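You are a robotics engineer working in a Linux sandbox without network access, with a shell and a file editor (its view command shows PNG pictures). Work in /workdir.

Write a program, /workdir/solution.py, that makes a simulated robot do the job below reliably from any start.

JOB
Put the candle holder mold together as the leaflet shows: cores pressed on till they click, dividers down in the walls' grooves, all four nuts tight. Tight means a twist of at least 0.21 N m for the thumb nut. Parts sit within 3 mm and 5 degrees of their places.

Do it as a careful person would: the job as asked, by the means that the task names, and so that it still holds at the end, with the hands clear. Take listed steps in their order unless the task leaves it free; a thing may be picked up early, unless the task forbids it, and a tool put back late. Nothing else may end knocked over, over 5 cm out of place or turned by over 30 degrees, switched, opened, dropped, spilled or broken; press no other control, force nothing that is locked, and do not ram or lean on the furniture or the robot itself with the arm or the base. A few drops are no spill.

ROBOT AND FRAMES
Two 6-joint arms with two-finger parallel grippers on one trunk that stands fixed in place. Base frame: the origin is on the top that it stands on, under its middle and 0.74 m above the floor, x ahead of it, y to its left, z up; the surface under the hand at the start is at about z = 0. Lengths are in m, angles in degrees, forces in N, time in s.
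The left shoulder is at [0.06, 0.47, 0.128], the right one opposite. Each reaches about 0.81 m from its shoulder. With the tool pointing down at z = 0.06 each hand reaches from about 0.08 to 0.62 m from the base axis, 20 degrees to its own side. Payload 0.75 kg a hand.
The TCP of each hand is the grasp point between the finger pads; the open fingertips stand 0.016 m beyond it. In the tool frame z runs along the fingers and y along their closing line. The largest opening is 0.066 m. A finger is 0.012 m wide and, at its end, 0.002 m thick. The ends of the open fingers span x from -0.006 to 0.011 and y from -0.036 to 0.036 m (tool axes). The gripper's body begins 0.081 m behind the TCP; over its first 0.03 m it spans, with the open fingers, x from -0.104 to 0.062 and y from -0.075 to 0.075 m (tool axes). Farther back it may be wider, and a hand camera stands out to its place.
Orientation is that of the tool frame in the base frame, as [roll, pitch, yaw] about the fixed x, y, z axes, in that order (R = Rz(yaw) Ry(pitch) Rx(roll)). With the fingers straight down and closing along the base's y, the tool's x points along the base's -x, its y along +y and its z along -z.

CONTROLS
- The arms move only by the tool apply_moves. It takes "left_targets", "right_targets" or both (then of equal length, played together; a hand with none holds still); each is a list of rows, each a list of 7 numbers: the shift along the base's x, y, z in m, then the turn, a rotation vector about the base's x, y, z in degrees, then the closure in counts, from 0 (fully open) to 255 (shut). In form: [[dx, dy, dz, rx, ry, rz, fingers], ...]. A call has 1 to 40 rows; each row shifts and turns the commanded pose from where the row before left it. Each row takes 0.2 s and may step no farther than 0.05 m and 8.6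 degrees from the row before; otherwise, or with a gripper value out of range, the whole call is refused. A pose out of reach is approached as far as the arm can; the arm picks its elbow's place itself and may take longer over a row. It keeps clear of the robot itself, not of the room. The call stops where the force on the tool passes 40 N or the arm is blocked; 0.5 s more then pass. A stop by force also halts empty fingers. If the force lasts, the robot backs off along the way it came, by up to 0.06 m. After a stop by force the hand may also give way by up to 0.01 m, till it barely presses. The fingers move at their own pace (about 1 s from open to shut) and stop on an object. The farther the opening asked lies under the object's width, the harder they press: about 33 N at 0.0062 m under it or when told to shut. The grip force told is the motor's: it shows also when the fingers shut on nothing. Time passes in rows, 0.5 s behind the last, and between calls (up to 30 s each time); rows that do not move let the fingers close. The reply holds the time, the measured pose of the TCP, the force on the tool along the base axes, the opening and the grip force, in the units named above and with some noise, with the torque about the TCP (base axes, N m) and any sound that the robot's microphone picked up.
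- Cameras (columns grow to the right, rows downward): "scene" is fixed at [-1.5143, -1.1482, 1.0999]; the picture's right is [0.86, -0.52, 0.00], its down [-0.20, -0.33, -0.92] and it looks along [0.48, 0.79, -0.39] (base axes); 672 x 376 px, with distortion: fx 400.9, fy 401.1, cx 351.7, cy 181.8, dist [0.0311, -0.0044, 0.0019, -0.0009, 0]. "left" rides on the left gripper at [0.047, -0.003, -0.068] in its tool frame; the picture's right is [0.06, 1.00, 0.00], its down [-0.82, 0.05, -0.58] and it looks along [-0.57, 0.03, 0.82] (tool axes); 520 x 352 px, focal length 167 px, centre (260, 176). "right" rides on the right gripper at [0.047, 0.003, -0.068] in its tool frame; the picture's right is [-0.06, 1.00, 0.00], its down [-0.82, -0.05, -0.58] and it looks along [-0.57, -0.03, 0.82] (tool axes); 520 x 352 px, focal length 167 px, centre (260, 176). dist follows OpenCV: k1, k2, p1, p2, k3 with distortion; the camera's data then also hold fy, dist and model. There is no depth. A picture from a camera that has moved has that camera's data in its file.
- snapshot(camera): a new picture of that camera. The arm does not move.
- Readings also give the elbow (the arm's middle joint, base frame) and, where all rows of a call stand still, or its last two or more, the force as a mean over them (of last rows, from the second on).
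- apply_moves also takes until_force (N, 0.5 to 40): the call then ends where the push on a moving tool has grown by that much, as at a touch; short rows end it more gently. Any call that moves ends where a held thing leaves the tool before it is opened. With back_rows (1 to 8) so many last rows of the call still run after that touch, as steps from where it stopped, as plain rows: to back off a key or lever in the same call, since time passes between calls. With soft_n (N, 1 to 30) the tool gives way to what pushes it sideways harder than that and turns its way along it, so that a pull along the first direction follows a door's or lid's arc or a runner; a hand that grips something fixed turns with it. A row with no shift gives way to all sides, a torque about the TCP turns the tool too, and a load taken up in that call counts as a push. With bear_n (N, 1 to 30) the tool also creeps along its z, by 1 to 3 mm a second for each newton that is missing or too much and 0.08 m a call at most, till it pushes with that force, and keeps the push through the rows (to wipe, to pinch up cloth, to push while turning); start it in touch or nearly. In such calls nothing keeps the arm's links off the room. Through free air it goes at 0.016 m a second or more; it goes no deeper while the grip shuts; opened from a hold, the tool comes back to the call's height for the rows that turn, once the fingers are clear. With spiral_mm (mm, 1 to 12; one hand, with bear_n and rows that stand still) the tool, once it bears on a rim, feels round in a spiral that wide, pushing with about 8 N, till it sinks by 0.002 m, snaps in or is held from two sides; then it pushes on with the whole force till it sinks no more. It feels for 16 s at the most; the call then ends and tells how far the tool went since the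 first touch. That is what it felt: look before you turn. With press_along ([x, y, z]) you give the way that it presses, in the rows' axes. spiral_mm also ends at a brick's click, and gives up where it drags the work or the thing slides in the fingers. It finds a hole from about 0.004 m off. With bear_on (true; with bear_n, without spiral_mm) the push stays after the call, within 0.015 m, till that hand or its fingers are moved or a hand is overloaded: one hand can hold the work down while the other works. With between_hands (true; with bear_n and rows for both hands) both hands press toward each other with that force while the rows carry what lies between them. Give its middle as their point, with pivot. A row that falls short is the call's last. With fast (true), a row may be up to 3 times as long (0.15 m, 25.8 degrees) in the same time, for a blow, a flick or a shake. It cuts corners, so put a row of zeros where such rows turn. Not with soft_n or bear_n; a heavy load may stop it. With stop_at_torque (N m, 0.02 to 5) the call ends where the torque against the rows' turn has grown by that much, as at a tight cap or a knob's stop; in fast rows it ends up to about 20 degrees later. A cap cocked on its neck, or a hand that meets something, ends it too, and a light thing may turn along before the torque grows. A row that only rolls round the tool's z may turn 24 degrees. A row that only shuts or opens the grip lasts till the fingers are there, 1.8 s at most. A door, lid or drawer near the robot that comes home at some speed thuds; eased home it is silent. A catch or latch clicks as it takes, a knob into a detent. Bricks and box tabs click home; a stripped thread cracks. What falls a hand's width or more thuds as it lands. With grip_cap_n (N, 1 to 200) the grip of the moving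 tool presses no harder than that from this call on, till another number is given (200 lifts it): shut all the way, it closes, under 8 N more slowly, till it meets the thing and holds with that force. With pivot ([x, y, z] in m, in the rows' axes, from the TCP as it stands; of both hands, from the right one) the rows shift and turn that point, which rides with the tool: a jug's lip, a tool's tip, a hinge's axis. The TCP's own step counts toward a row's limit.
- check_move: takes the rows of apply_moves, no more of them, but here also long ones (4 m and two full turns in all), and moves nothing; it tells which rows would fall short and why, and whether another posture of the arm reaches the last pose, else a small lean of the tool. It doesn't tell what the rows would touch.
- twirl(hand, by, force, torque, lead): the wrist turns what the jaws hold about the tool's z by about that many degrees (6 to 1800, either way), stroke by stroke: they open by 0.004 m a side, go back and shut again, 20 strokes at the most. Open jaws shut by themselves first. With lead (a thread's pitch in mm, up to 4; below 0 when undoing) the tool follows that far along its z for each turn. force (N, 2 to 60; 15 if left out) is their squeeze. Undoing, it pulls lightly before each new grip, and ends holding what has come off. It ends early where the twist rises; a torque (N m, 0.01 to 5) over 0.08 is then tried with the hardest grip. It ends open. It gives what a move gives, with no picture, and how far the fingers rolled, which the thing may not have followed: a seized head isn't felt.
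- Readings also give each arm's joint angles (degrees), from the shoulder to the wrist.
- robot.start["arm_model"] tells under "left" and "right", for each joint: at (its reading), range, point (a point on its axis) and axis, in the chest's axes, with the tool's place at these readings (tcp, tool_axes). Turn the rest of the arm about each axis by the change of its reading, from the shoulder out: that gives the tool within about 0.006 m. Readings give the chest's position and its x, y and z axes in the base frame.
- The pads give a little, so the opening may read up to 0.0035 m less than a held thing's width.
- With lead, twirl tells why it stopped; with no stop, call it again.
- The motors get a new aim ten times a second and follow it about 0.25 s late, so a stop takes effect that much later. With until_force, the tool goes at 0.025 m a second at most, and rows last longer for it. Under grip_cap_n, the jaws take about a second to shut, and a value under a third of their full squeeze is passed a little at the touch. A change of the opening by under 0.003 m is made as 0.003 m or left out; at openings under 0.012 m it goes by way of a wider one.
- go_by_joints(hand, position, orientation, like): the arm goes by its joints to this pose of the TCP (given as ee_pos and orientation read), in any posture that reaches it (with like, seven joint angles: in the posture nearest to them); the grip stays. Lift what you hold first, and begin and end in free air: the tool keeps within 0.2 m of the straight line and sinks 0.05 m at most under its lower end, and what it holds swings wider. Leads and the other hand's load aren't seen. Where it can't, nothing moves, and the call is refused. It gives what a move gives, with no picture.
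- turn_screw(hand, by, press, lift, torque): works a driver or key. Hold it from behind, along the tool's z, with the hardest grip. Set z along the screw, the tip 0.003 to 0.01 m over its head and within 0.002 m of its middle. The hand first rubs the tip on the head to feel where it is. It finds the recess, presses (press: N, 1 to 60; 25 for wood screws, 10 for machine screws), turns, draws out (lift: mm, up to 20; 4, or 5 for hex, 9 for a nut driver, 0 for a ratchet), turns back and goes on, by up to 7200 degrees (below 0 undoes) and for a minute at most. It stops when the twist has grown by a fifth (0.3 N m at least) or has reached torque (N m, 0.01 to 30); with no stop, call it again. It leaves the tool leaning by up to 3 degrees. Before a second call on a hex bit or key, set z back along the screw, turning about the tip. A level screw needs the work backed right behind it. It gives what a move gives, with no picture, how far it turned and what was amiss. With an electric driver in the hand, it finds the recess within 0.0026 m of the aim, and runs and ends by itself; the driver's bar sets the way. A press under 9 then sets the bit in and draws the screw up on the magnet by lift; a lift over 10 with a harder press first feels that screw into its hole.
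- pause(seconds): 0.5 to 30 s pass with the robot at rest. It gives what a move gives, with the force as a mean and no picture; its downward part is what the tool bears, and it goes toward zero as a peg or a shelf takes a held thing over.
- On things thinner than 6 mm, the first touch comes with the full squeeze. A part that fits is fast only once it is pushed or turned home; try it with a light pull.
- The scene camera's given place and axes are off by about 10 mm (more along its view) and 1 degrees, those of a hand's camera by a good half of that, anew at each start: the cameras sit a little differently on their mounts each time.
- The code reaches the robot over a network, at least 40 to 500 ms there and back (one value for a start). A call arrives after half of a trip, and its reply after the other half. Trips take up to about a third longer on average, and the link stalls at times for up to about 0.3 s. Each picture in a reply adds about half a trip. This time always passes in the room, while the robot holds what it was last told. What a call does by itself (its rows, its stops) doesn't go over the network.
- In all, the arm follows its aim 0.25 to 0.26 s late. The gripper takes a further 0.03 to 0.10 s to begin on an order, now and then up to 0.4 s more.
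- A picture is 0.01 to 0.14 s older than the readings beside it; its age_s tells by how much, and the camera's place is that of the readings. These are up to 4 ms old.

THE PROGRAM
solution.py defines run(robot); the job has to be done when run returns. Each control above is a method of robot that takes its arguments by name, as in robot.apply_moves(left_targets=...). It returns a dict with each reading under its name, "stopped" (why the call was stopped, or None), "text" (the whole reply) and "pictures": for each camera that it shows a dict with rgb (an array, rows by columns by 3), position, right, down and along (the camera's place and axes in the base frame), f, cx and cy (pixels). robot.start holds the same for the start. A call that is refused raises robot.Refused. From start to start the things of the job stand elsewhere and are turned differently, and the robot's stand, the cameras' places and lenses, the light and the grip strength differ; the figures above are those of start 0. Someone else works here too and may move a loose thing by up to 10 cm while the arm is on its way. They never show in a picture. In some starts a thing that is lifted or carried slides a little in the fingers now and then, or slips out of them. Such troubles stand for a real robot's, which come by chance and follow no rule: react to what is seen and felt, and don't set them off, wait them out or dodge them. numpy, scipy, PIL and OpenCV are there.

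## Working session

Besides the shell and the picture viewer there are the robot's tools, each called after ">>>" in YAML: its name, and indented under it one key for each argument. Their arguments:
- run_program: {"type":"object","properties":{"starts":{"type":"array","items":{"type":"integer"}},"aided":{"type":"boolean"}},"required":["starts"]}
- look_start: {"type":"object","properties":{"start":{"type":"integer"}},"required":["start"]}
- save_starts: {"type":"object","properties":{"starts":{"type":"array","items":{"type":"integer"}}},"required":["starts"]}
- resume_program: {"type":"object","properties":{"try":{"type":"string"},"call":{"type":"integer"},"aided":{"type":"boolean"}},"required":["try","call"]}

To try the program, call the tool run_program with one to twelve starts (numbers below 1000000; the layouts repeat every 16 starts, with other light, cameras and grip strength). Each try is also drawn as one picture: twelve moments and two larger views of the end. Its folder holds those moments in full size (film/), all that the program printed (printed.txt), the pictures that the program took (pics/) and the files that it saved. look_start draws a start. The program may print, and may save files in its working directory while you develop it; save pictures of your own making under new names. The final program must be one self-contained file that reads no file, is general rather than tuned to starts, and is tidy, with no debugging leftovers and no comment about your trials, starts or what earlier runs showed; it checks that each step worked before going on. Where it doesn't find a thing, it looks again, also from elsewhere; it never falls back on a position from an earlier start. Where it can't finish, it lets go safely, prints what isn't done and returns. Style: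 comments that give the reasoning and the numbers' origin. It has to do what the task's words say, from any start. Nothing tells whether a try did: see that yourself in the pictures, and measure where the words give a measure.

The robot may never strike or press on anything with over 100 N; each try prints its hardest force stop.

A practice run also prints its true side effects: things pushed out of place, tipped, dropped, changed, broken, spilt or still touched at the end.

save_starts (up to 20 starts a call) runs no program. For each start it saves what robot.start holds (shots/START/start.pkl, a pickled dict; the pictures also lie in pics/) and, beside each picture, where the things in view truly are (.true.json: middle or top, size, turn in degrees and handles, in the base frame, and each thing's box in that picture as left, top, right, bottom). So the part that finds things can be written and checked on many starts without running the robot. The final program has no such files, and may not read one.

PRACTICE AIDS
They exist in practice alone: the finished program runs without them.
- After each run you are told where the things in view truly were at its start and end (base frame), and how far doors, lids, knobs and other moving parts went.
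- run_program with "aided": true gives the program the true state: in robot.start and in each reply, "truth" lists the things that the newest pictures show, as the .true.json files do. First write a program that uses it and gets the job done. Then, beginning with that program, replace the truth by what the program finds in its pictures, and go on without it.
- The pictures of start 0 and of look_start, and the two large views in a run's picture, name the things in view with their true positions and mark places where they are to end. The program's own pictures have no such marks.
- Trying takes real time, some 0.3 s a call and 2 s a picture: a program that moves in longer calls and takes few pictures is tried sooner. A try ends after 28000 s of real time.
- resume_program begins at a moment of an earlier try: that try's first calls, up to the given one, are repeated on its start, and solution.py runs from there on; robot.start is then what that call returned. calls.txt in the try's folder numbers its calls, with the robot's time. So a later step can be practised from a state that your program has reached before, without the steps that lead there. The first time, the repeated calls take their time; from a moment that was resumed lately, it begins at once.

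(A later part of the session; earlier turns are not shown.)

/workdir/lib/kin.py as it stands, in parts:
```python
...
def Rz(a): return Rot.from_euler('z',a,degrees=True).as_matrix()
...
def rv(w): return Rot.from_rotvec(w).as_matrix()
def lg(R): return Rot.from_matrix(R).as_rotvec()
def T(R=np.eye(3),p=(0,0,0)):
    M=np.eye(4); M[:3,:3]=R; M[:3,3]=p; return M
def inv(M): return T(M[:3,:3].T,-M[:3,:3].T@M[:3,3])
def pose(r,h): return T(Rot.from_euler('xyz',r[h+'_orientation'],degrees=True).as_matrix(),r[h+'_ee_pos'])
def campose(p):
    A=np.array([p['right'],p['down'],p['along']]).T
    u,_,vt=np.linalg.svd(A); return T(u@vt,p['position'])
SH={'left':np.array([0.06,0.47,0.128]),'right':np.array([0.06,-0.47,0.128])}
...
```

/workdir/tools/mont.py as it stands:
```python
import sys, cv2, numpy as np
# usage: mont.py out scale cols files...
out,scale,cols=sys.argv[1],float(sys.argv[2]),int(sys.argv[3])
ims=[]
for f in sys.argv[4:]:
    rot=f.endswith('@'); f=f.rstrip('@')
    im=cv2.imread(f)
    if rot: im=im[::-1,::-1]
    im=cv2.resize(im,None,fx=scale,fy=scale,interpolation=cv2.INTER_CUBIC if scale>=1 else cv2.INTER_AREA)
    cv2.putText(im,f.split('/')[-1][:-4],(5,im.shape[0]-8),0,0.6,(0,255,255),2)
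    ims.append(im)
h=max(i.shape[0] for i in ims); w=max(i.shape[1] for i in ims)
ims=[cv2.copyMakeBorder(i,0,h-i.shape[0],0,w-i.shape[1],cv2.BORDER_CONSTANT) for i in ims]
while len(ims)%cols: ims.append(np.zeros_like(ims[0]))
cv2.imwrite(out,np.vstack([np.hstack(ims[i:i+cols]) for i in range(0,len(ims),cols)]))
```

>>> run_program:
  starts: [0,1,12]
  aided: true

```text
start 0: the program ran to its end; ended at 98 s after 92 calls; force stops 0; side effects: none; picture: runs/004_start0/film.png
truly, at the start (base frame, m): mold base plate middle [0.207, -0.013, 0.038], turned 108.0 degrees; grooved mold wall middle [0.295, 0.182, 0.02], turned -177.0 degrees; grooved mold wall middle [0.304, 0.31, 0.02], turned -5.0 degrees; mold divider middle [0.271, -0.255, 0.026], turned -90.0 degrees; mold divider middle [0.307, -0.255, 0.026], turned -90.0 degrees; mold divider middle [0.343, -0.255, 0.026], turned -90.0 degrees; mold divider middle [0.379, -0.255, 0.026], turned -90.0 degrees; round mold core middle [0.41, -0.001, 0.009], turned -30.0 degrees; round mold core middle [0.44, -0.092, 0.009], turned -66.0 degrees; round mold core middle [0.451, -0.343, 0.009], turned 169.0 degrees; thumb nut middle [0.422, -0.172, 0.007], turned -160.0 degrees; thumb nut middle [0.55, -0.283, 0.007], turned 177.0 degrees; thumb nut middle [0.487, -0.197, 0.007], turned 72.0 degrees; thumb nut middle [0.363, -0.325, 0.007], turned 110.0 degrees; poured mosaic piece middle [0.366, 0.456, 0.008], turned -75.0 degrees; poured mosaic piece middle [0.463, 0.456, 0.008], turned -140.0 degrees
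truly, at the end (base frame, m): mold base plate middle [0.207, -0.013, 0.038], turned 108.0 degrees; grooved mold wall middle [0.295, 0.182, 0.02], turned -177.0 degrees; grooved mold wall middle [0.304, 0.31, 0.02], turned -5.0 degrees; mold divider middle [0.271, -0.255, 0.026], turned -90.0 degrees; mold divider middle [0.307, -0.255, 0.026], turned -90.0 degrees; mold divider middle [0.343, -0.255, 0.026], turned -90.0 degrees; mold divider middle [0.379, -0.255, 0.026], turned -90.0 degrees; round mold core middle [0.41, -0.001, 0.009], turned -30.0 degrees; round mold core middle [0.44, -0.092, 0.009], turned -66.0 degrees; round mold core middle [0.451, -0.343, 0.009], turned 169.0 degrees; thumb nut middle [0.422, -0.172, 0.007], turned -160.0 degrees; thumb nut middle [0.55, -0.283, 0.007], turned 177.0 degrees; thumb nut middle [0.487, -0.197, 0.007], turned 72.0 degrees; thumb nut middle [0.363, -0.325, 0.007], turned 110.0 degrees; poured mosaic piece middle [0.26, 0.454, 0.008], turned -120.0 degrees; poured mosaic piece middle [0.366, 0.456, 0.008], turned -75.0 degrees
 39.4, 0.0, 43.1, -2.8, 88.1, -66.1] [-0.8, -5.2, -1.8]
right [0.2323 0.0137 0.1814] [0.2311, 0.0144, 0.1678] None [66.8, 22.2, 0.0, 72.4, 10.2, 72.4, -68.2] [1.2, 3.8, 0.9]
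right [ 0.2371 -0.0042  0.235 ] [0.2383, -0.005, 0.2311] None [70.1, 34.2, 0.0, 38.7, -2.9, 109.0, -53.7] [-2.5, -5.5, -1.8]
right [0.3206 0.0017 0.1668] [0.3211, 0.0022, 0.1649] None [52.8, 40.0, 0.0, 44.3, 22.9, 96.2, -56.2] [0.4, 1.2, 1.4]
right [ 0.3689 -0.0561  0.1804] [0.3707, -0.0558, 0.1667] None [44.7, 25.0, 0.0, 70.0, 22.9, 76.0, -63.4] [3.2, 3.4, 0.7]
right [ 0.252  -0.0249  0.1562] [0.2524, -0.0271, 0.1491] None [68.0, 20.1, 0.0, 78.1, -3.6, 74.2, -27.7] [0.4, 0.4, 0.6]
right [ 0.3329 -0.0839  0.1866] [0.3308, -0.0858, 0.1728] None [51.6, 18.4, 0.0, 76.2, 7.7, 80.0, -35.4] [0.6, 0.6, -1.6]
right [ 0.3719 -0.1037  0.221 ] [0.3718, -0.1054, 0.2161] None [43.9, 26.7, 0.0, 55.4, 13.7, 99.9, -31.1] [-3.0, -2.2, -1.7]
right [ 0.3742 -0.1984  0.2363] [0.3747, -0.196, 0.2304] None [31.5, 4.6, 0.0, 86.6, 20.7, 80.8, -36.9] [1.9, 2.0, 1.0]
right [ 0.2972 -0.0573  0.1364] [0.296, -0.0625, 0.1336] None [59.9, 19.3, 0.0, 82.2, 0.0, 72.3, 0.5] [-0.9, -3.0, -0.2]
right [2.393e-01 2.000e-04 2.232e-01] [0.238, -0.0029, 0.2189] None [72.2, 36.6, 0.0, 37.3, -8.2, 110.5, 18.8] [-0.7, -3.5, -2.3]
right [ 0.1856 -0.1194  0.1946] [0.1873, -0.1203, 0.193] None [72.3, -12.3, 0.0, 113.8, -5.4, 53.8, 35.4] [1.4, 2.3, 1.3]
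right [ 0.245  -0.0972  0.1591] [0.2411, -0.1032, 0.1559] None [65.4, -2.8, 0.0, 110.5, -4.4, 49.3, 36.9] [-1.2, -0.9, -0.8]
right [ 0.2352 -0.1202  0.1577] [0.2342, -0.1257, 0.1545] None [67.7, -1.0, 0.0, 106.7, -9.8, 62.5, 48.5] [-0.2, -2.0, -0.3]
right [ 0.3097 -0.072   0.1337] [0.3071, -0.0758, 0.13] None [54.3, 30.9, 0.0, 65.1, 8.5, 95.4, 40.0] [-2.5, -3.0, -1.0]
right [ 0.207  -0.079   0.2388] [0.2097, -0.0768, 0.2319] None [63.3, 9.4, 0.0, 78.2, 12.4, 89.1, 57.7] [2.1, 3.2, 1.3]
right [0.2571 0.0454 0.1556] [0.2589, 0.0423, 0.149] None [67.8, 39.8, 0.0, 44.9, 2.6, 91.5, 71.8] [-2.3, -5.6, -2.0]
right [ 0.2165 -0.1584  0.2308] [0.2176, -0.1551, 0.2272] None [56.9, -0.1, 0.0, 91.1, 11.6, 91.7, 69.5] [1.0, 2.6, 0.8]
right [ 0.2413 -0.0655  0.2067] [0.2416, -0.0678, 0.2029] None [64.0, 21.4, 0.0, 65.7, 3.8, 99.6, 86.3] [-1.8, -3.4, -1.1]
right [ 0.1972 -0.1026  0.1846] [0.1974, -0.1033, 0.1781] None [72.0, 11.0, 0.0, 85.8, -4.9, 89.7, 102.9] [1.0, 3.2, 0.2]
right [ 0.1514 -0.1648  0.1635] [0.1516, -0.1646, 0.1613] None [75.9, -10.6, 0.0, 115.0, -4.4, 68.6, 117.0] [1.5, 2.6, 0.8]

start 1: the program ran to its end; ended at 124 s after 92 calls; force stops 0; side effects: none; picture: runs/004_start1/film.png
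truly, at the start (base frame, m): mold base plate middle [0.287, -0.069, 0.038], turned -87.0 degrees; grooved mold wall middle [0.205, 0.147, 0.02], turned -180.0 degrees; grooved mold wall middle [0.387, 0.281, 0.02], turned 174.0 degrees; mold divider middle [0.221, -0.305, 0.026], turned -90.0 degrees; mold divider middle [0.257, -0.305, 0.026], turned -90.0 degrees; mold divider middle [0.293, -0.305, 0.026], turned -90.0 degrees; mold divider middle [0.329, -0.305, 0.026], turned -90.0 degrees; round mold core middle [0.397, 0.072, 0.009], turned 11.0 degrees; round mold core middle [0.41, -0.193, 0.009], turned 99.0 degrees; round mold core middle [0.131, -0.225, 0.009], turned -131.0 degrees; thumb nut middle [0.498, -0.378, 0.007], turned -177.0 degrees; thumb nut middle [0.39, -0.479, 0.007], turned 174.0 degrees; thumb nut middle [0.331, -0.398, 0.007], turned -61.0 degrees; thumb nut middle [0.11, -0.344, 0.007], turned -104.0 degrees; poured mosaic piece middle [0.412, 0.508, 0.008], turned -55.0 degrees; poured mosaic piece middle [0.413, 0.406, 0.008], turned -140.0 degrees
truly, at the end (base frame, m): mold base plate middle [0.287, -0.069, 0.038], turned -87.0 degrees; grooved mold wall middle [0.205, 0.147, 0.02], turned -180.0 degrees; grooved mold wall middle [0.387, 0.281, 0.02], turned 174.0 degrees; mold divider middle [0.221, -0.305, 0.026], turned -90.0 degrees; mold divider middle [0.257, -0.305, 0.026], turned -90.0 degrees; mold divider middle [0.293, -0.305, 0.026], turned -90.0 degrees; mold divider middle [0.329, -0.305, 0.026], turned -90.0 degrees; round mold core middle [0.397, 0.072, 0.009], turned 11.0 degrees; round mold core middle [0.41, -0.193, 0.009], turned 99.0 degrees; round mold core middle [0.131, -0.225, 0.009], turned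 -131.0 degrees; thumb nut middle [0.498, -0.378, 0.007], turned -177.0 degrees; thumb nut middle [0.39, -0.479, 0.007], turned 174.0 degrees; thumb nut middle [0.331, -0.398, 0.007], turned -61.0 degrees; thumb nut middle [0.11, -0.344, 0.007], turned -104.0 degrees; poured mosaic piece middle [0.21, 0.404, 0.008], turned -120.0 degrees; poured mosaic piece middle [0.316, 0.406, 0.008], turned -75.0 degrees
ne [67.6, 17.5, 0.0, 79.9, 0.1, 94.8, -73.6] [1.0, 2.0, 0.7]
right [ 0.3258 -0.1338  0.2142] [0.3241, -0.134, 0.203] None [44.7, 12.3, 0.0, 80.2, 15.4, 86.9, -88.1] [0.6, 1.3, -0.2]
right [ 0.3117 -0.1391  0.2207] [0.3141, -0.14, 0.2137] None [45.5, 2.0, 0.0, 92.5, 15.2, 72.8, -81.9] [3.0, 2.4, 1.1]
right [ 0.259  -0.115   0.1687] [0.259, -0.1174, 0.1676] None [58.9, 1.4, 0.0, 101.0, 3.8, 64.6, -57.4] [0.7, 1.1, 0.5]
right [ 0.3118 -0.0912  0.1673] [0.3082, -0.0947, 0.1629] None [47.0, 13.5, 0.0, 87.9, 22.9, 73.3, -62.5] [-1.0, -1.2, -1.7]
right [ 0.2171 -0.1228  0.2251] [0.2178, -0.1218, 0.2185] None [63.3, 1.1, 0.0, 90.8, 4.4, 83.4, -32.6] [0.8, 2.2, -0.8]
right [ 0.3352 -0.0833  0.1557] [0.3304, -0.0854, 0.1499] None [53.1, 23.9, 0.0, 71.7, 4.2, 85.8, -34.1] [-2.1, -3.1, -1.2]
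right [ 0.2304 -0.0597  0.2096] [0.2297, -0.0613, 0.195] None [69.7, 19.1, 0.0, 70.6, -5.1, 93.8, -8.1] [0.2, 1.0, -1.1]
right [ 0.334  -0.0528  0.2378] [0.3328, -0.0535, 0.232] None [55.0, 35.9, 0.0, 35.7, 4.7, 111.5, -11.9] [-2.7, -3.8, -2.3]
right [ 0.3351 -0.1513  0.1529] [0.3335, -0.1513, 0.1452] None [47.9, 8.3, 0.0, 95.9, 3.2, 68.1, -12.7] [1.7, 3.4, -0.1]
right [ 0.3066 -0.0457  0.1889] [0.3053, -0.0478, 0.1831] None [61.0, 35.5, 0.0, 46.3, -2.8, 107.3, 9.9] [-1.4, -4.5, -2.2]
right [ 0.252  -0.0249  0.1562] [0.252, -0.0261, 0.1426] None [70.3, 25.9, 0.0, 70.2, -9.0, 84.1, 29.2] [1.4, 4.4, 0.8]
right [ 0.3219 -0.1998  0.1498] [0.3198, -0.2003, 0.1445] None [42.9, -8.9, 0.0, 120.0, 8.5, 45.0, 7.8] [1.3, 1.7, 0.3]
right [ 0.3311 -0.0666  0.2128] [0.3325, -0.0702, 0.2077] None [52.4, 38.4, 0.0, 37.2, 9.0, 115.9, 32.1] [-3.5, -4.5, -1.7]
right [ 0.2603 -0.1527  0.1694] [0.2606, -0.1548, 0.1632] None [66.7, 2.3, 0.0, 101.4, -17.9, 75.2, 55.1] [2.1, 2.9, 0.3]
right [ 0.2972 -0.0573  0.1364] [0.2926, -0.0604, 0.132] None [63.1, 21.5, 0.0, 79.0, -6.5, 76.6, 58.5] [-0.9, -2.7, -1.0]
right [ 0.2864 -0.1858  0.1733] [0.2834, -0.185, 0.1687] None [56.0, -2.0, 0.0, 104.4, -7.8, 72.2, 61.4] [0.2, 2.6, -0.2]
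right [0.2723 0.015  0.168 ] [0.2711, 0.0112, 0.1615] None [72.4, 35.1, 0.0, 52.2, -16.2, 92.1, 83.9] [-0.2, -3.6, -0.9]
right [ 0.1695 -0.2112  0.2351] [0.1702, -0.21, 0.234] None [74.2, -13.4, 0.0, 104.0, -10.1, 91.8, 95.8] [1.2, 1.3, -0.1]
right [ 0.3086 -0.0041  0.1817] [0.3057, -0.0058, 0.1761] None [60.8, 37.7, 0.0, 43.3, 3.6, 99.5, 91.9] [-1.2, -4.3, -1.4]
right [ 0.1856 -0.1194  0.1946] [0.1854, -0.1188, 0.1881] None [83.7, 5.9, 0.0, 94.4, -25.5, 87.1, 128.3] [0.0, 3.2, 0.1]

start 12: the program ran to its end; ended at 105 s after 92 calls; force stops 0; side effects: none; picture: runs/004_start12/film.png
truly, at the start (base frame, m): mold base plate middle [0.28, 0.026, 0.038], turned -90.0 degrees; grooved mold wall middle [0.267, 0.247, 0.02], turned 168.0 degrees; grooved mold wall middle [0.345, 0.398, 0.02], turned -175.0 degrees; mold divider middle [0.221, -0.205, 0.026], turned -90.0 degrees; mold divider middle [0.257, -0.205, 0.026], turned -90.0 degrees; mold divider middle [0.293, -0.205, 0.026], turned -90.0 degrees; mold divider middle [0.329, -0.205, 0.026], turned -90.0 degrees; round mold core middle [0.387, 0.156, 0.009], turned -87.0 degrees; round mold core middle [0.406, -0.129, 0.009], turned -30.0 degrees; round mold core middle [0.391, -0.053, 0.009], turned 69.0 degrees; thumb nut middle [0.165, 0.017, 0.007], turned 116.0 degrees; thumb nut middle [0.406, -0.202, 0.007], turned -109.0 degrees; thumb nut middle [0.178, -0.327, 0.007], turned -112.0 degrees; thumb nut middle [0.299, -0.314, 0.007], turned 23.0 degrees; poured mosaic piece middle [0.413, 0.506, 0.008], turned -140.0 degrees; poured mosaic piece middle [0.316, 0.506, 0.008], turned -75.0 degrees
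truly, at the end (base frame, m): mold base plate middle [0.28, 0.026, 0.038], turned -90.0 degrees; grooved mold wall middle [0.267, 0.247, 0.02], turned 168.0 degrees; grooved mold wall middle [0.345, 0.398, 0.02], turned -175.0 degrees; mold divider middle [0.221, -0.205, 0.026], turned -90.0 degrees; mold divider middle [0.257, -0.205, 0.026], turned -90.0 degrees; mold divider middle [0.293, -0.205, 0.026], turned -90.0 degrees; mold divider middle [0.329, -0.205, 0.026], turned -90.0 degrees; round mold core middle [0.387, 0.156, 0.009], turned -87.0 degrees; round mold core middle [0.406, -0.129, 0.009], turned -30.0 degrees; round mold core middle [0.391, -0.053, 0.009], turned 69.0 degrees; thumb nut middle [0.165, 0.017, 0.007], turned 116.0 degrees; thumb nut middle [0.406, -0.202, 0.007], turned -109.0 degrees; thumb nut middle [0.178, -0.327, 0.007], turned -112.0 degrees; thumb nut middle [0.299, -0.314, 0.007], turned 23.0 degrees; poured mosaic piece middle [0.21, 0.504, 0.008], turned -120.0 degrees; poured mosaic piece middle [0.316, 0.506, 0.008], turned -75.0 degrees
1617] None [60.4, 42.3, 0.0, 38.1, 5.3, 104.1, -79.3] [-2.3, -5.3, -0.8]
right [ 0.2481 -0.005   0.1426] [0.2484, -0.0054, 0.1308] None [66.9, 31.0, 0.0, 63.7, 2.6, 86.3, -65.5] [1.2, 4.2, 1.1]
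right [ 0.2608 -0.1174  0.1714] [0.2606, -0.1164, 0.1657] None [52.2, 2.7, 0.0, 101.2, 18.6, 66.0, -78.0] [1.9, 2.8, -0.3]
right [ 0.1679 -0.1788  0.2316] [0.1707, -0.1779, 0.2314] None [59.3, -16.9, 0.0, 109.3, 16.1, 76.7, -57.0] [1.2, 1.2, 0.6]
right [ 0.3004 -0.0391  0.2225] [0.2976, -0.04, 0.2183] None [54.3, 17.0, 0.0, 71.7, 17.1, 78.7, -52.4] [-0.4, -2.2, 0.3]
right [ 0.2304 -0.0419  0.1808] [0.2311, -0.0415, 0.1732] None [67.7, 15.5, 0.0, 80.2, 1.2, 77.1, -28.9] [2.3, 3.0, 0.5]
right [0.2653 0.0224 0.1413] [0.2616, 0.0197, 0.1368] None [63.1, 35.1, 0.0, 56.2, 12.1, 86.8, -23.9] [-1.3, -3.0, -0.3]
right [0.2367 0.0146 0.1845] [0.2369, 0.0151, 0.1714] None [70.7, 30.1, 0.0, 57.4, -1.9, 88.3, -7.6] [0.9, 2.6, 0.0]
right [ 0.2993 -0.068   0.2023] [0.2983, -0.0658, 0.1931] None [61.3, 12.8, 0.0, 81.1, -4.5, 73.1, -7.5] [1.2, 2.6, 0.1]
right [ 0.3118 -0.0912  0.1673] [0.3108, -0.0904, 0.1607] None [53.3, 6.6, 0.0, 97.6, 9.1, 55.5, -8.9] [1.5, 2.0, 0.8]
right [0.2208 0.0754 0.229 ] [0.2215, 0.0738, 0.2233] None [73.4, 35.5, 0.0, 39.4, 0.1, 89.1, 23.3] [-1.2, -5.2, -1.9]
right [ 0.3247 -0.0462  0.1957] [0.323, -0.0446, 0.1847] None [64.0, 24.1, 0.0, 65.9, -14.4, 84.0, 21.9] [1.6, 3.9, 0.9]
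right [0.2501 0.0296 0.2256] [0.2507, 0.0263, 0.221] None [68.7, 29.1, 0.0, 50.2, 0.6, 89.5, 36.8] [-1.1, -4.4, -1.4]
right [ 0.3352 -0.0833  0.1557] [0.3344, -0.083, 0.1468] None [54.0, 22.5, 0.0, 74.4, 1.5, 81.2, 30.5] [2.3, 2.6, 1.0]
right [ 0.334  -0.0528  0.2378] [0.3368, -0.0551, 0.2353] None [54.7, 31.0, 0.0, 43.6, 4.1, 104.3, 41.3] [-2.3, -4.0, -2.8]
right [0.2323 0.0137 0.1814] [0.2308, 0.0112, 0.1792] None [77.2, 36.8, 0.0, 46.3, -17.9, 101.8, 66.9] [-1.8, -4.6, -2.2]
right [ 0.3066 -0.0457  0.1889] [0.3065, -0.0471, 0.1837] None [58.1, 35.9, 0.0, 45.6, 4.3, 107.6, 63.7] [-2.2, -2.4, -2.0]
right [ 0.2141 -0.0621  0.1804] [0.2153, -0.0613, 0.1731] None [71.0, 17.2, 0.0, 77.5, -3.9, 87.5, 83.7] [1.5, 2.9, 0.2]
right [ 0.252  -0.0249  0.1562] [0.249, -0.0256, 0.1538] None [69.5, 32.8, 0.0, 56.8, -6.2, 99.0, 89.6] [-1.7, -4.4, -1.6]
right [ 0.3311 -0.0666  0.2128] [0.3317, -0.0673, 0.1991] None [50.7, 28.3, 0.0, 56.0, 13.3, 98.3, 83.7] [-0.2, 0.0, -1.0]
right [ 0.3086 -0.0041  0.1817] [0.3084, -0.0063, 0.1789] None [60.4, 37.4, 0.0, 43.3, 3.8, 99.2, 100.8] [-1.9, -3.8, -1.4]
```

```bash
cd /workdir; P=runs/004_start12/pics; python3 tools/mont.py tmp/a.png 1.9 2 $(ls $P/*_left.png | sed -n '3p;9p;15p') $(ls $P/*_right.png | sed -n '8p')
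```

```text
(no output)
```

View /workdir/tmp/a.png

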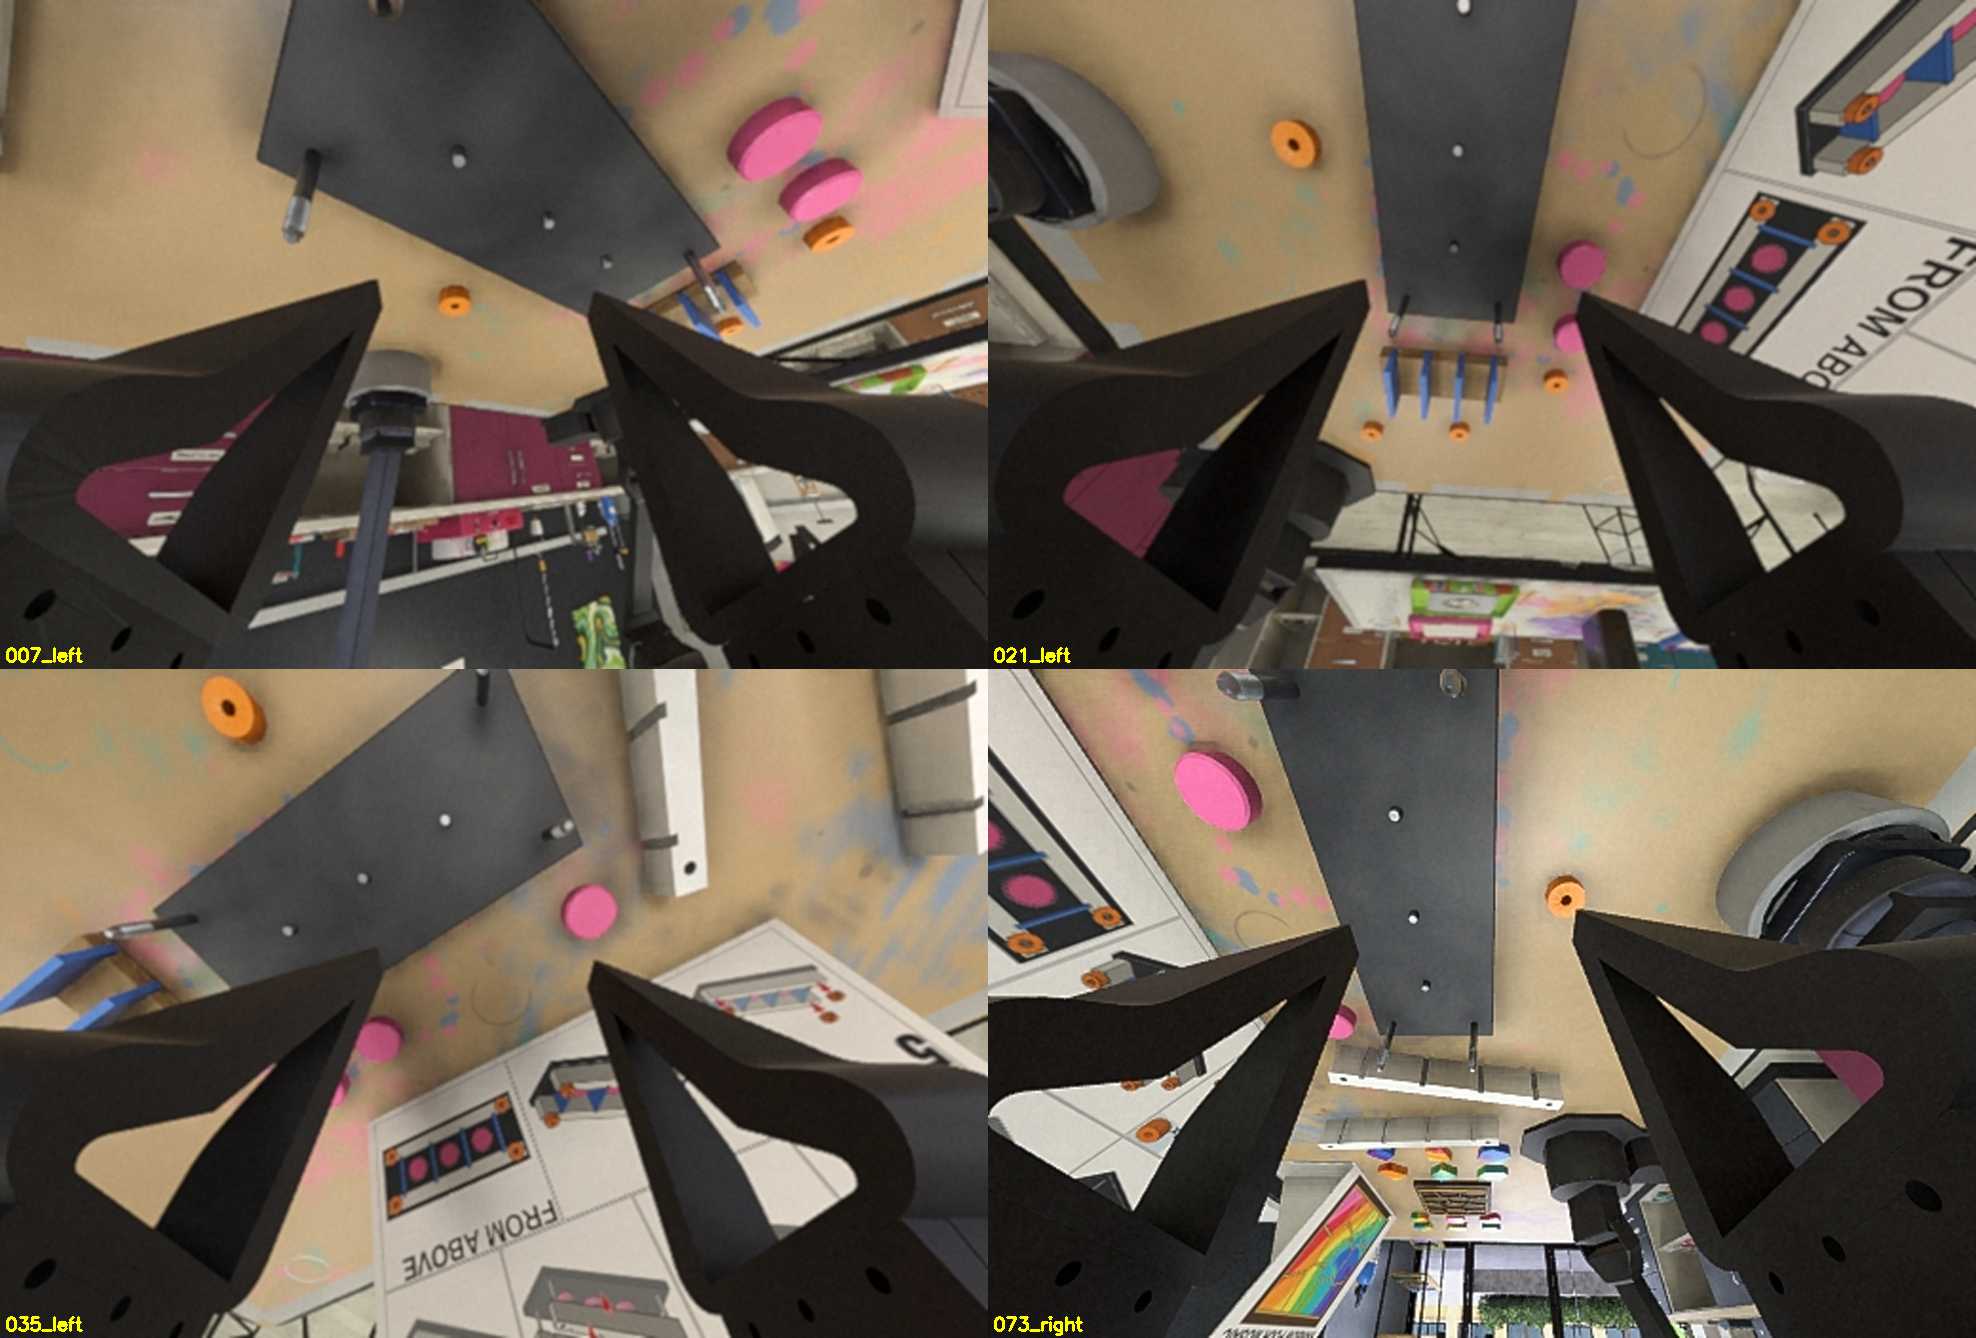

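```bash
cd /workdir; cat > tools/crop.py <<'E'
import sys, cv2, numpy as np
# crop.py out scale cols file:x:y:w:h ...
out,scale,cols=sys.argv[1],int(sys.argv[2]),int(sys.argv[3])
ims=[]
for a in sys.argv[4:]:
    f,x,y,w,h=a.split(':'); x,y,w,h=map(int,(x,y,w,h))
    im=cv2.imread(f)[y:y+h,x:x+w]
    im=cv2.resize(im,None,fx=scale,fy=scale,interpolation=cv2.INTER_NEAREST if scale>5 else cv2.INTER_CUBIC); ims.append(im)
h=max(i.shape[0] for i in ims); w=max(i.shape[1] for i in ims)
ims=[cv2.copyMakeBorder(i,0,h-i.shape[0]+4,0,w-i.shape[1]+4,cv2.BORDER_CONSTANT) for i in ims]
while len(ims)%cols: ims.append(np.zeros_like(ims[0]))
cv2.imwrite(out,np.vstack([np.hstack(ims[i:i+cols]) for i in range(0,len(ims),cols)]))
E
P=runs/003_start5/pics; python3 tools/crop.py tmp/a.png 6 3 $P/019_left.png:30:100:100:80 $P/016_left.png:10:80:100:80 $P/019_left.png:160:10:100:80 $P/031_right.png:210:70:100:80 $P/029_right.png:210:40:100:80 $P/009_left.png:200:272:100:80
```

```text
(no output)
```

View /workdir/tmp/a.png

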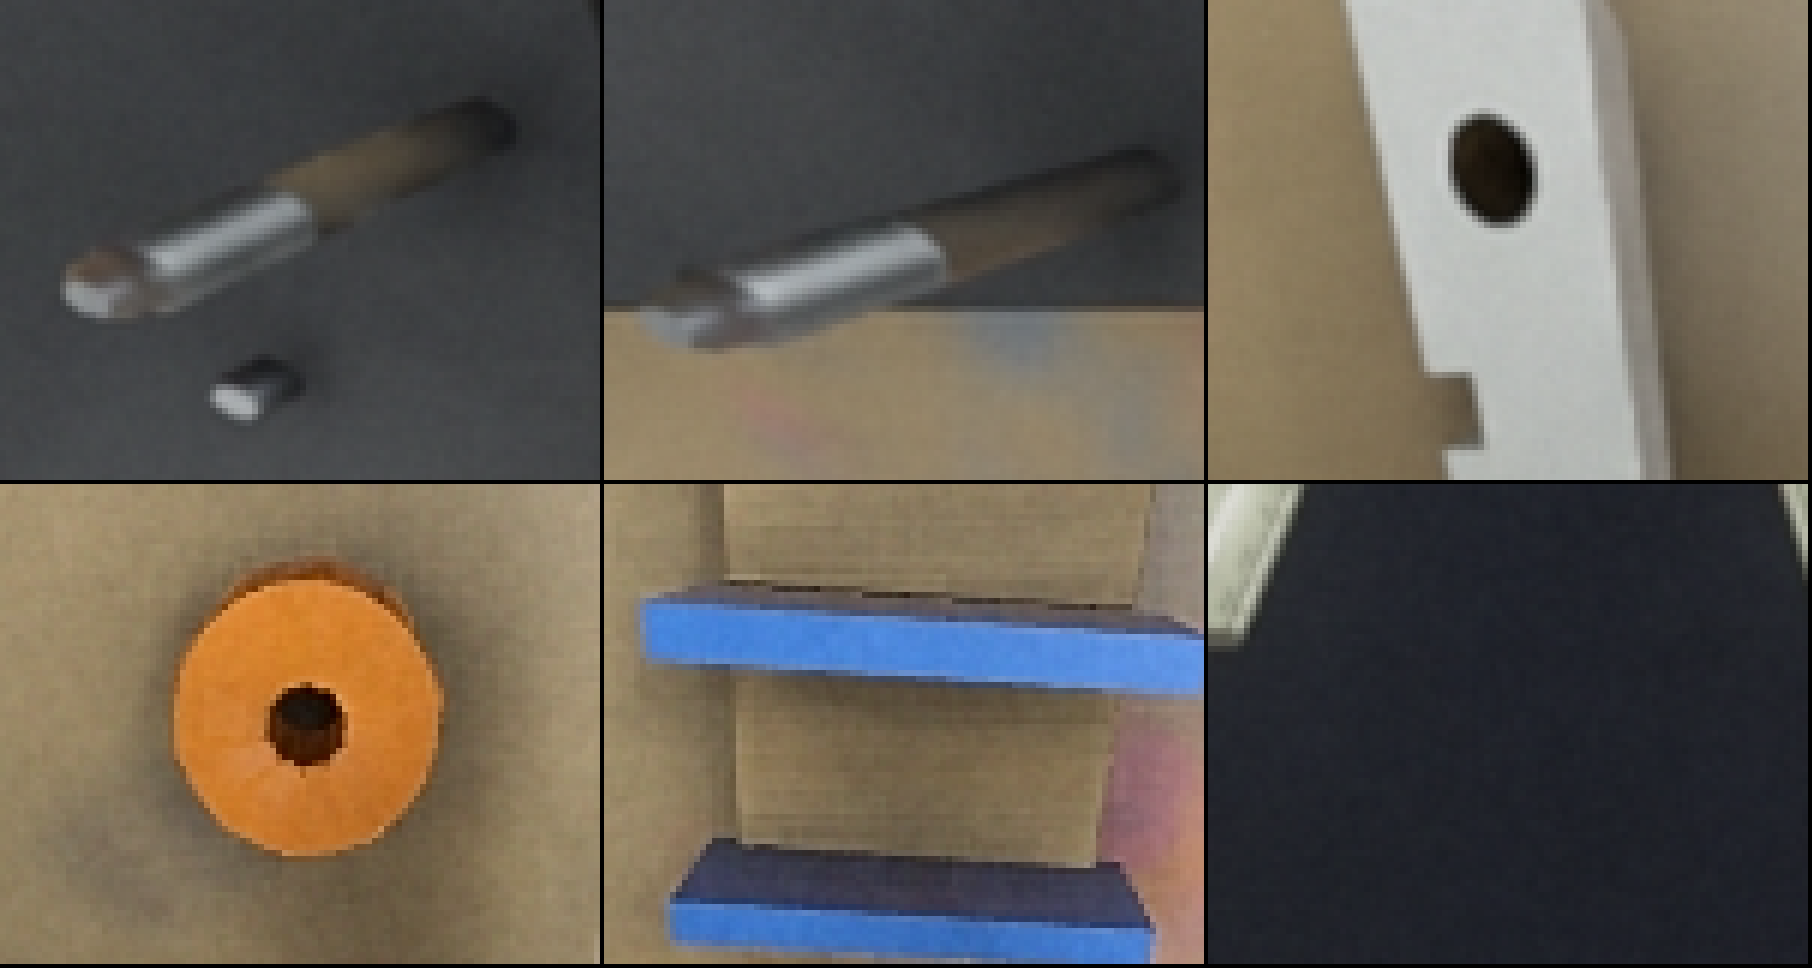

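```bash
cd /workdir; cat > lib/ba0.py <<'E'
# offline: free camera poses + object poses + geometry, from edges
import sys, pickle, cv2, numpy as np
sys.path.insert(0,'/workdir/lib')
from kin import *
from scipy.ndimage import map_coordinates
G=dict(pl=.145,pw=.062,pt=.010,cr=.02,ch=.018,cc=.001,nr=.0143,nh=.014,nhr=.004,wl=.14,ww=.011,wh=.04,whx=.128,why=0.,whr=.0045,dl=.0355,dw=.003,dz=.046,pinx=.066,pinr=.003,pinz=.02,bias=0.,biasb=0.)
def box_sil(h,z0,z1,c,top_only=False):
    """edges (a,b,outward point,class) of a box seen from c (object frame)"""
    out=[]
    cs=np.array([[1,1],[-1,1],[-1,-1],[1,-1]])*h
    for i in range(4):
        a,b=cs[i],cs[(i+1)%4]; m=(a+b)/2; n=m/np.linalg.norm(m)
        vis=(c[:2]-m)@n>0
        z=z1 if (top_only or not vis) else z0
        out.append((np.r_[a,z],np.r_[b,z],np.r_[n,0],vis))
    return out
def line(a,b,n,k):
    t=(np.arange(k)+.5)/k
    return a+t[:,None]*(b-a),np.tile((b-a)/np.linalg.norm(b-a),(k,1)),np.tile(n,(k,1))
def circ(c,r,k):
    a=np.arange(k)*2*np.pi/k; n=np.c_[np.cos(a),np.sin(a),0*a]
    return np.array(c)+r*n,np.c_[-np.sin(a),np.cos(a),0*a],n
def model(name,g,c):
    parts=[]
    if 'plate' in name:
        for a,b,n,vis in box_sil(np.array([g['pl'],g['pw']]),0,g['pt'],c): parts.append((*line(a,b,n,40 if abs(n[1])>.5 else 20),'plate'))
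        for k in(-1,0,1): parts.append((*circ([k*g['pinx'],0,g['pinz']],g['pinr'],8),'pin'))
    elif 'core' in name:
        X,t,n=circ([0,0,0],g['cr'],32); vis=((c-X)*n).sum(1)>0
        X[:,2]=np.where(vis,0,g['ch']); X[~vis]-=n[~vis]*g['cc']
        parts.append((X,t,n,'core'))
    elif 'nut' in name:
        X,t,n=circ([0,0,0],g['nr'],24); vis=((c-X)*n).sum(1)>0
        X[:,2]=np.where(vis,0,g['nh']); parts.append((X,t,n,'nut'))
        X,t,n=circ([0,0,g['nh']],g['nhr'],8); parts.append((X,t,-n,'nuthole'))
    elif 'wall' in name:
        for a,b,n,vis in box_sil(np.array([g['wl'],g['ww']]),0,g['wh'],c,True): parts.append((*line(a,b,n,40 if abs(n[1])>.5 else 4),'wall'))
        for k in(-1,1):
            X,t,n=circ([k*g['whx'],g['why'],g['wh']],g['whr'],10); parts.append((X,t,-n,'wallhole'))
    elif 'divider' in name:
        for a,b,n,vis in box_sil(np.array([g['dl'],g['dw']]),0,g['dz'],c,True): parts.append((*line(a,b,n,12 if abs(n[1])>.5 else 2),'div'))
    else: return None
    return [np.concatenate([p[i] for p in parts]) for i in range(3)]+[np.concatenate([[p[3]]*len(p[0]) for p in parts])]
def proj(Xc): return Xc[:,:2]/Xc[:,2:]*166.9+[259.5,175.5]
def feat(rgb):
    r,g,b=[rgb[...,i].astype(np.float32) for i in range(3)]; L=(r+g+b)/3
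    return dict(plate=-L,pin=L,core=r+b-2*g,nut=r-b*1.5,nuthole=L,wall=np.minimum(r,b),wallhole=L,div=b-r*.5)
TH=dict(plate=14,pin=8,core=18,nut=16,nuthole=14,wall=10,wallhole=18,div=16)
def measure(F,mask,M,mod,rng):
    X,t,n,cl=mod; Xc=X@M[:3,:3].T+M[:3,3]
    Xc[:,2]=np.maximum(Xc[:,2],1e-3)
    u=proj(Xc); d=proj(Xc+1e-4*t@M[:3,:3].T)-u; N=np.c_[d[:,1],-d[:,0]]; N/=np.linalg.norm(N,axis=1)[:,None]+1e-12
    o=proj(Xc+1e-4*n@M[:3,:3].T)-u; N*=np.sign((o*N).sum(1))[:,None]
    ok=(Xc[:,2]>.02)&(u[:,0]>3)&(u[:,0]<516)&(u[:,1]>3)&(u[:,1]<348)
    s=np.arange(-rng-1,rng+1.01,.5); q=u.copy()
    for c in set(cl[ok]):
        i=np.where(ok&(cl==c))[0]; P=u[i,None]+s[None,:,None]*N[i,None]
        pr=map_coordinates(F[c],[P[...,1],P[...,0]],order=1,mode='nearest')
        mk=map_coordinates(mask,[P[...,1],P[...,0]],order=0,mode='constant',cval=1)
        gr=(pr[:,:-4]-pr[:,4:])/2; gr[mk[:,2:-2]>0]=0
        k=gr.argmax(1); r=np.arange(len(i)); good=(k>0)&(k<gr.shape[1]-1)&(gr[r,k]>TH[c]); k=np.clip(k,1,gr.shape[1]-2)
        a,b,cc=gr[r,k-1],gr[r,k],gr[r,k+1]; good&=(a>0)&(cc>0)
        off=s[2:-2][k]+.5*.5*(a-cc)/np.minimum(a-2*b+cc,-1e-6)
        q[i]=u[i]+off[:,None]*N[i]; ok[i]=good
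    return ok,q,N
def load(run):
    log=pickle.load(open(run+'/log.pkl','rb')); V=[]; last=log[0][2]; th={}
    for name,kw,r in log:
        if 'left_ee_pos' in r: last=r
        for t in r.get('truth',[]): th[(t['name'],tuple(t['centre']))]=t
        if name=='snapshot':
            h=kw['camera']; p=r['pictures'][h]
            V.append(dict(h=h,rgb=p['rgb'],C0=campose(p),tool=pose(last,h),q=np.array(last[h+'_joint angles']),F=feat(p['rgb']),force=last[h+'_force'],tq=last[h+'_ft_torque']))
    for h in SH:
        vs=[v for v in V if v['h']==h]
        if not vs: continue
        mx=np.percentile([v['rgb'].mean(2) for v in vs],85,axis=0)
        m=(mx<65).astype(np.uint8); m[:130]=0; m=cv2.dilate(m,np.ones((7,7),np.uint8)); m[260:]=1
        for v in vs: v['mask']=m
    O=[dict(name=t['name'],M=T(Rz(t['yaw']),[*t['centre'][:2],0])) for t in th.values() if any(k in t['name'] for k in('plate','core','nut','wall','divider'))]
    return V,O,log
def jac(Xc,N):
    z=Xc[:,2:]; a=np.c_[N*166.9/z,-(N*Xc[:,:2]).sum(1)*166.9/z[:,0]**2]
    return a
def fitcam(v,O,g,ranges,only=None):
    C=v['C']
    for rng in ranges:
        ms=[]
        for o in O:
            if only and only not in o['name']: continue
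            M=inv(C)@o['M']; mod=model(o['name'],g,inv(M)[:3,3]); ok,q,N=measure(v['F'],v['mask'],M,mod,rng)
            ms.append((mod[0][ok]@o['M'][:3,:3].T+o['M'][:3,3],q[ok],N[ok]))
        X,q,N=[np.concatenate([m[i] for m in ms]) for i in range(3)]
        for it in range(6):
            Xc=(X-C[:3,3])@C[:3,:3]; r=((proj(Xc)-q)*N).sum(1); a=jac(Xc,N)
            J=-np.c_[a,np.cross(Xc,a)]; sc=max(.5,rng/(2+it)); w=1/(1+(r/sc)**2)/sc**2
            D=inv(v['C0'])@C; e=np.r_[D[:3,3],lg(D[:3,:3])]; P=np.diag(1/np.r_[[.015]*3,[.07]*3]**2)
            dx=-np.linalg.solve(J.T@(w[:,None]*J)+P,J.T@(w*r)+P@e); C=C@T(rv(dx[3:]),dx[:3])
    v['C']=C; return (abs(r)<1).sum(),len(r)
def bundle(V,O,g,free,rng=2.5,its=3):
    nv,no=len(V),len(O); n=6*nv+3*no+len(free)
    for it in range(its):
        H=np.zeros((n,n)); b=np.zeros(n); allr=[]
        for i,v in enumerate(V):
            for j,o in enumerate(O):
                M=inv(v['C'])@o['M']; c=inv(M)[:3,3]; mod=model(o['name'],g,c); ok,q,N=measure(v['F'],v['mask'],M,mod,rng)
                if ok.sum()<4: continue
                X,q,N,cl=mod[0][ok],q[ok],N[ok],mod[3][ok]; Xc=X@M[:3,:3].T+M[:3,3]; a=jac(Xc,N); ao=a@M[:3,:3]
                bright=np.where(cl=='plate',-1.,np.isin(cl,['pin','wall','wallhole','nuthole'])*1.)
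                r=((proj(Xc)-q)*N).sum(1)+g['bias']*bright
                Jg=[]
                for k in free:
                    if k=='bias': Jg.append(bright); continue
                    g2=dict(g); g2[k]+=1e-6; dX=(model(o['name'],g2,c)[0][ok]-X)/1e-6; dX[abs(dX)>10]=0; Jg.append((ao*dX).sum(1))
                J=np.c_[-a,-np.cross(Xc,a),ao[:,:2],np.cross(X,ao)[:,2],np.array(Jg).T.reshape(len(r),-1)]
                w=1/(1+(r/.35)**2)**2/.09; idx=np.r_[6*i+np.arange(6),6*nv+3*j+np.arange(3),6*nv+3*no+np.arange(len(free))]
                H[np.ix_(idx,idx)]+=J.T@(w[:,None]*J); b[idx]+=J.T@(w*r); allr.append(r)
        pri=np.r_[np.tile([1e4]*3+[1e2]*3,nv),np.tile([1e6,1e6,1e4],no),[1 if k=='bias' else 1e5 for k in free]]
        dx=-np.linalg.solve(H+np.diag(pri),b)
        for i,v in enumerate(V): v['C']=v['C']@T(rv(dx[6*i+3:6*i+6]),dx[6*i:6*i+3]); v['H']=H[6*i:6*i+6,6*i:6*i+6]
        for j,o in enumerate(O): d=dx[6*nv+3*j:][:3]; o['M']=o['M']@T(rv([0,0,d[2]]),[d[0],d[1],0])
        for k,d in zip(free,dx[6*nv+3*no:]): g[k]+=d
    return np.median(abs(np.concatenate(allr)))
def draw(v,O,g,k=2):
    im=cv2.resize(v['rgb'][:,:,::-1],None,fx=k,fy=k,interpolation=cv2.INTER_CUBIC)
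    for o in O:
        M=inv(v['C'])@o['M']; X=model(o['name'],g,inv(M)[:3,3])[0]@M[:3,:3].T+M[:3,3]; X=X[X[:,2]>.02]
        for u in proj(X):
            if abs(u).max()<2000: cv2.circle(im,tuple(np.round(((u+.5)*k-.5)*16).astype(int)),14,(0,255,0),-1,cv2.LINE_AA,4)
    return im
if __name__=='__main__':
    run=sys.argv[1]; V,O,log=load(run); g=dict(G)
    for v in V:
        v['C']=v['C0'].copy(); fitcam(v,O,g,[25,15,8],'plate'); v['n']=fitcam(v,O,g,[8,5,3,3])
    print([v['n'][0] for v in V])
    print(bundle(V,O,g,[]))
    for k in range(2):
        for v in V: v['n']=fitcam(v,O,g,[5,3])
        print(bundle(V,O,g,[k for k in g if k not in('pl','biasb')],its=3))
    print({k:round(float(x)*1000,2) for k,x in g.items()})
    cv2.imwrite('tmp/a.png',np.vstack([np.hstack([draw(V[i],O,g) for i in r]) for r in((1,8),(14,28))]))
    for v in V: del v['F']
    pickle.dump((V,O,g),open(run+'/ba.pkl','wb'))
E
time python3 lib/ba0.py runs/004_start12
```

```text
[np.int64(403), np.int64(195), np.int64(249), np.int64(225), np.int64(224), np.int64(190), np.int64(300), np.int64(314), np.int64(307), np.int64(203), np.int64(167), np.int64(198), np.int64(211), np.int64(199), np.int64(262), np.int64(183), np.int64(352), np.int64(162), np.int64(343), np.int64(262), np.int64(227), np.int64(269), np.int64(185), np.int64(194), np.int64(153), np.int64(211), np.int64(224), np.int64(115), np.int64(77), np.int64(210), np.int64(273), np.int64(268), np.int64(226), np.int64(243), np.int64(158), np.int64(249), np.int64(164), np.int64(306), np.int64(238), np.int64(318), np.int64(274), np.int64(230), np.int64(266), np.int64(209)]
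0.35970184205680406
0.1826559271089811
0.13598453997921275
{'pl': 145.0, 'pw': 61.98, 'pt': 14.0, 'cr': 19.89, 'ch': 14.95, 'cc': 0.22, 'nr': 13.99, 'nh': 12.19, 'nhr': 4.07, 'wl': 140.09, 'ww': 11.02, 'wh': 38.04, 'whx': 124.41, 'why': 0.0, 'whr': 4.04, 'dl': 36.0, 'dw': 3.35, 'dz': 44.34, 'pinx': 68.9, 'pinr': 2.83, 'pinz': 22.89, 'bias': 145.24, 'biasb': 0.0}
real	0m13.930s
user	0m13.314s
sys	0m0.687s
```

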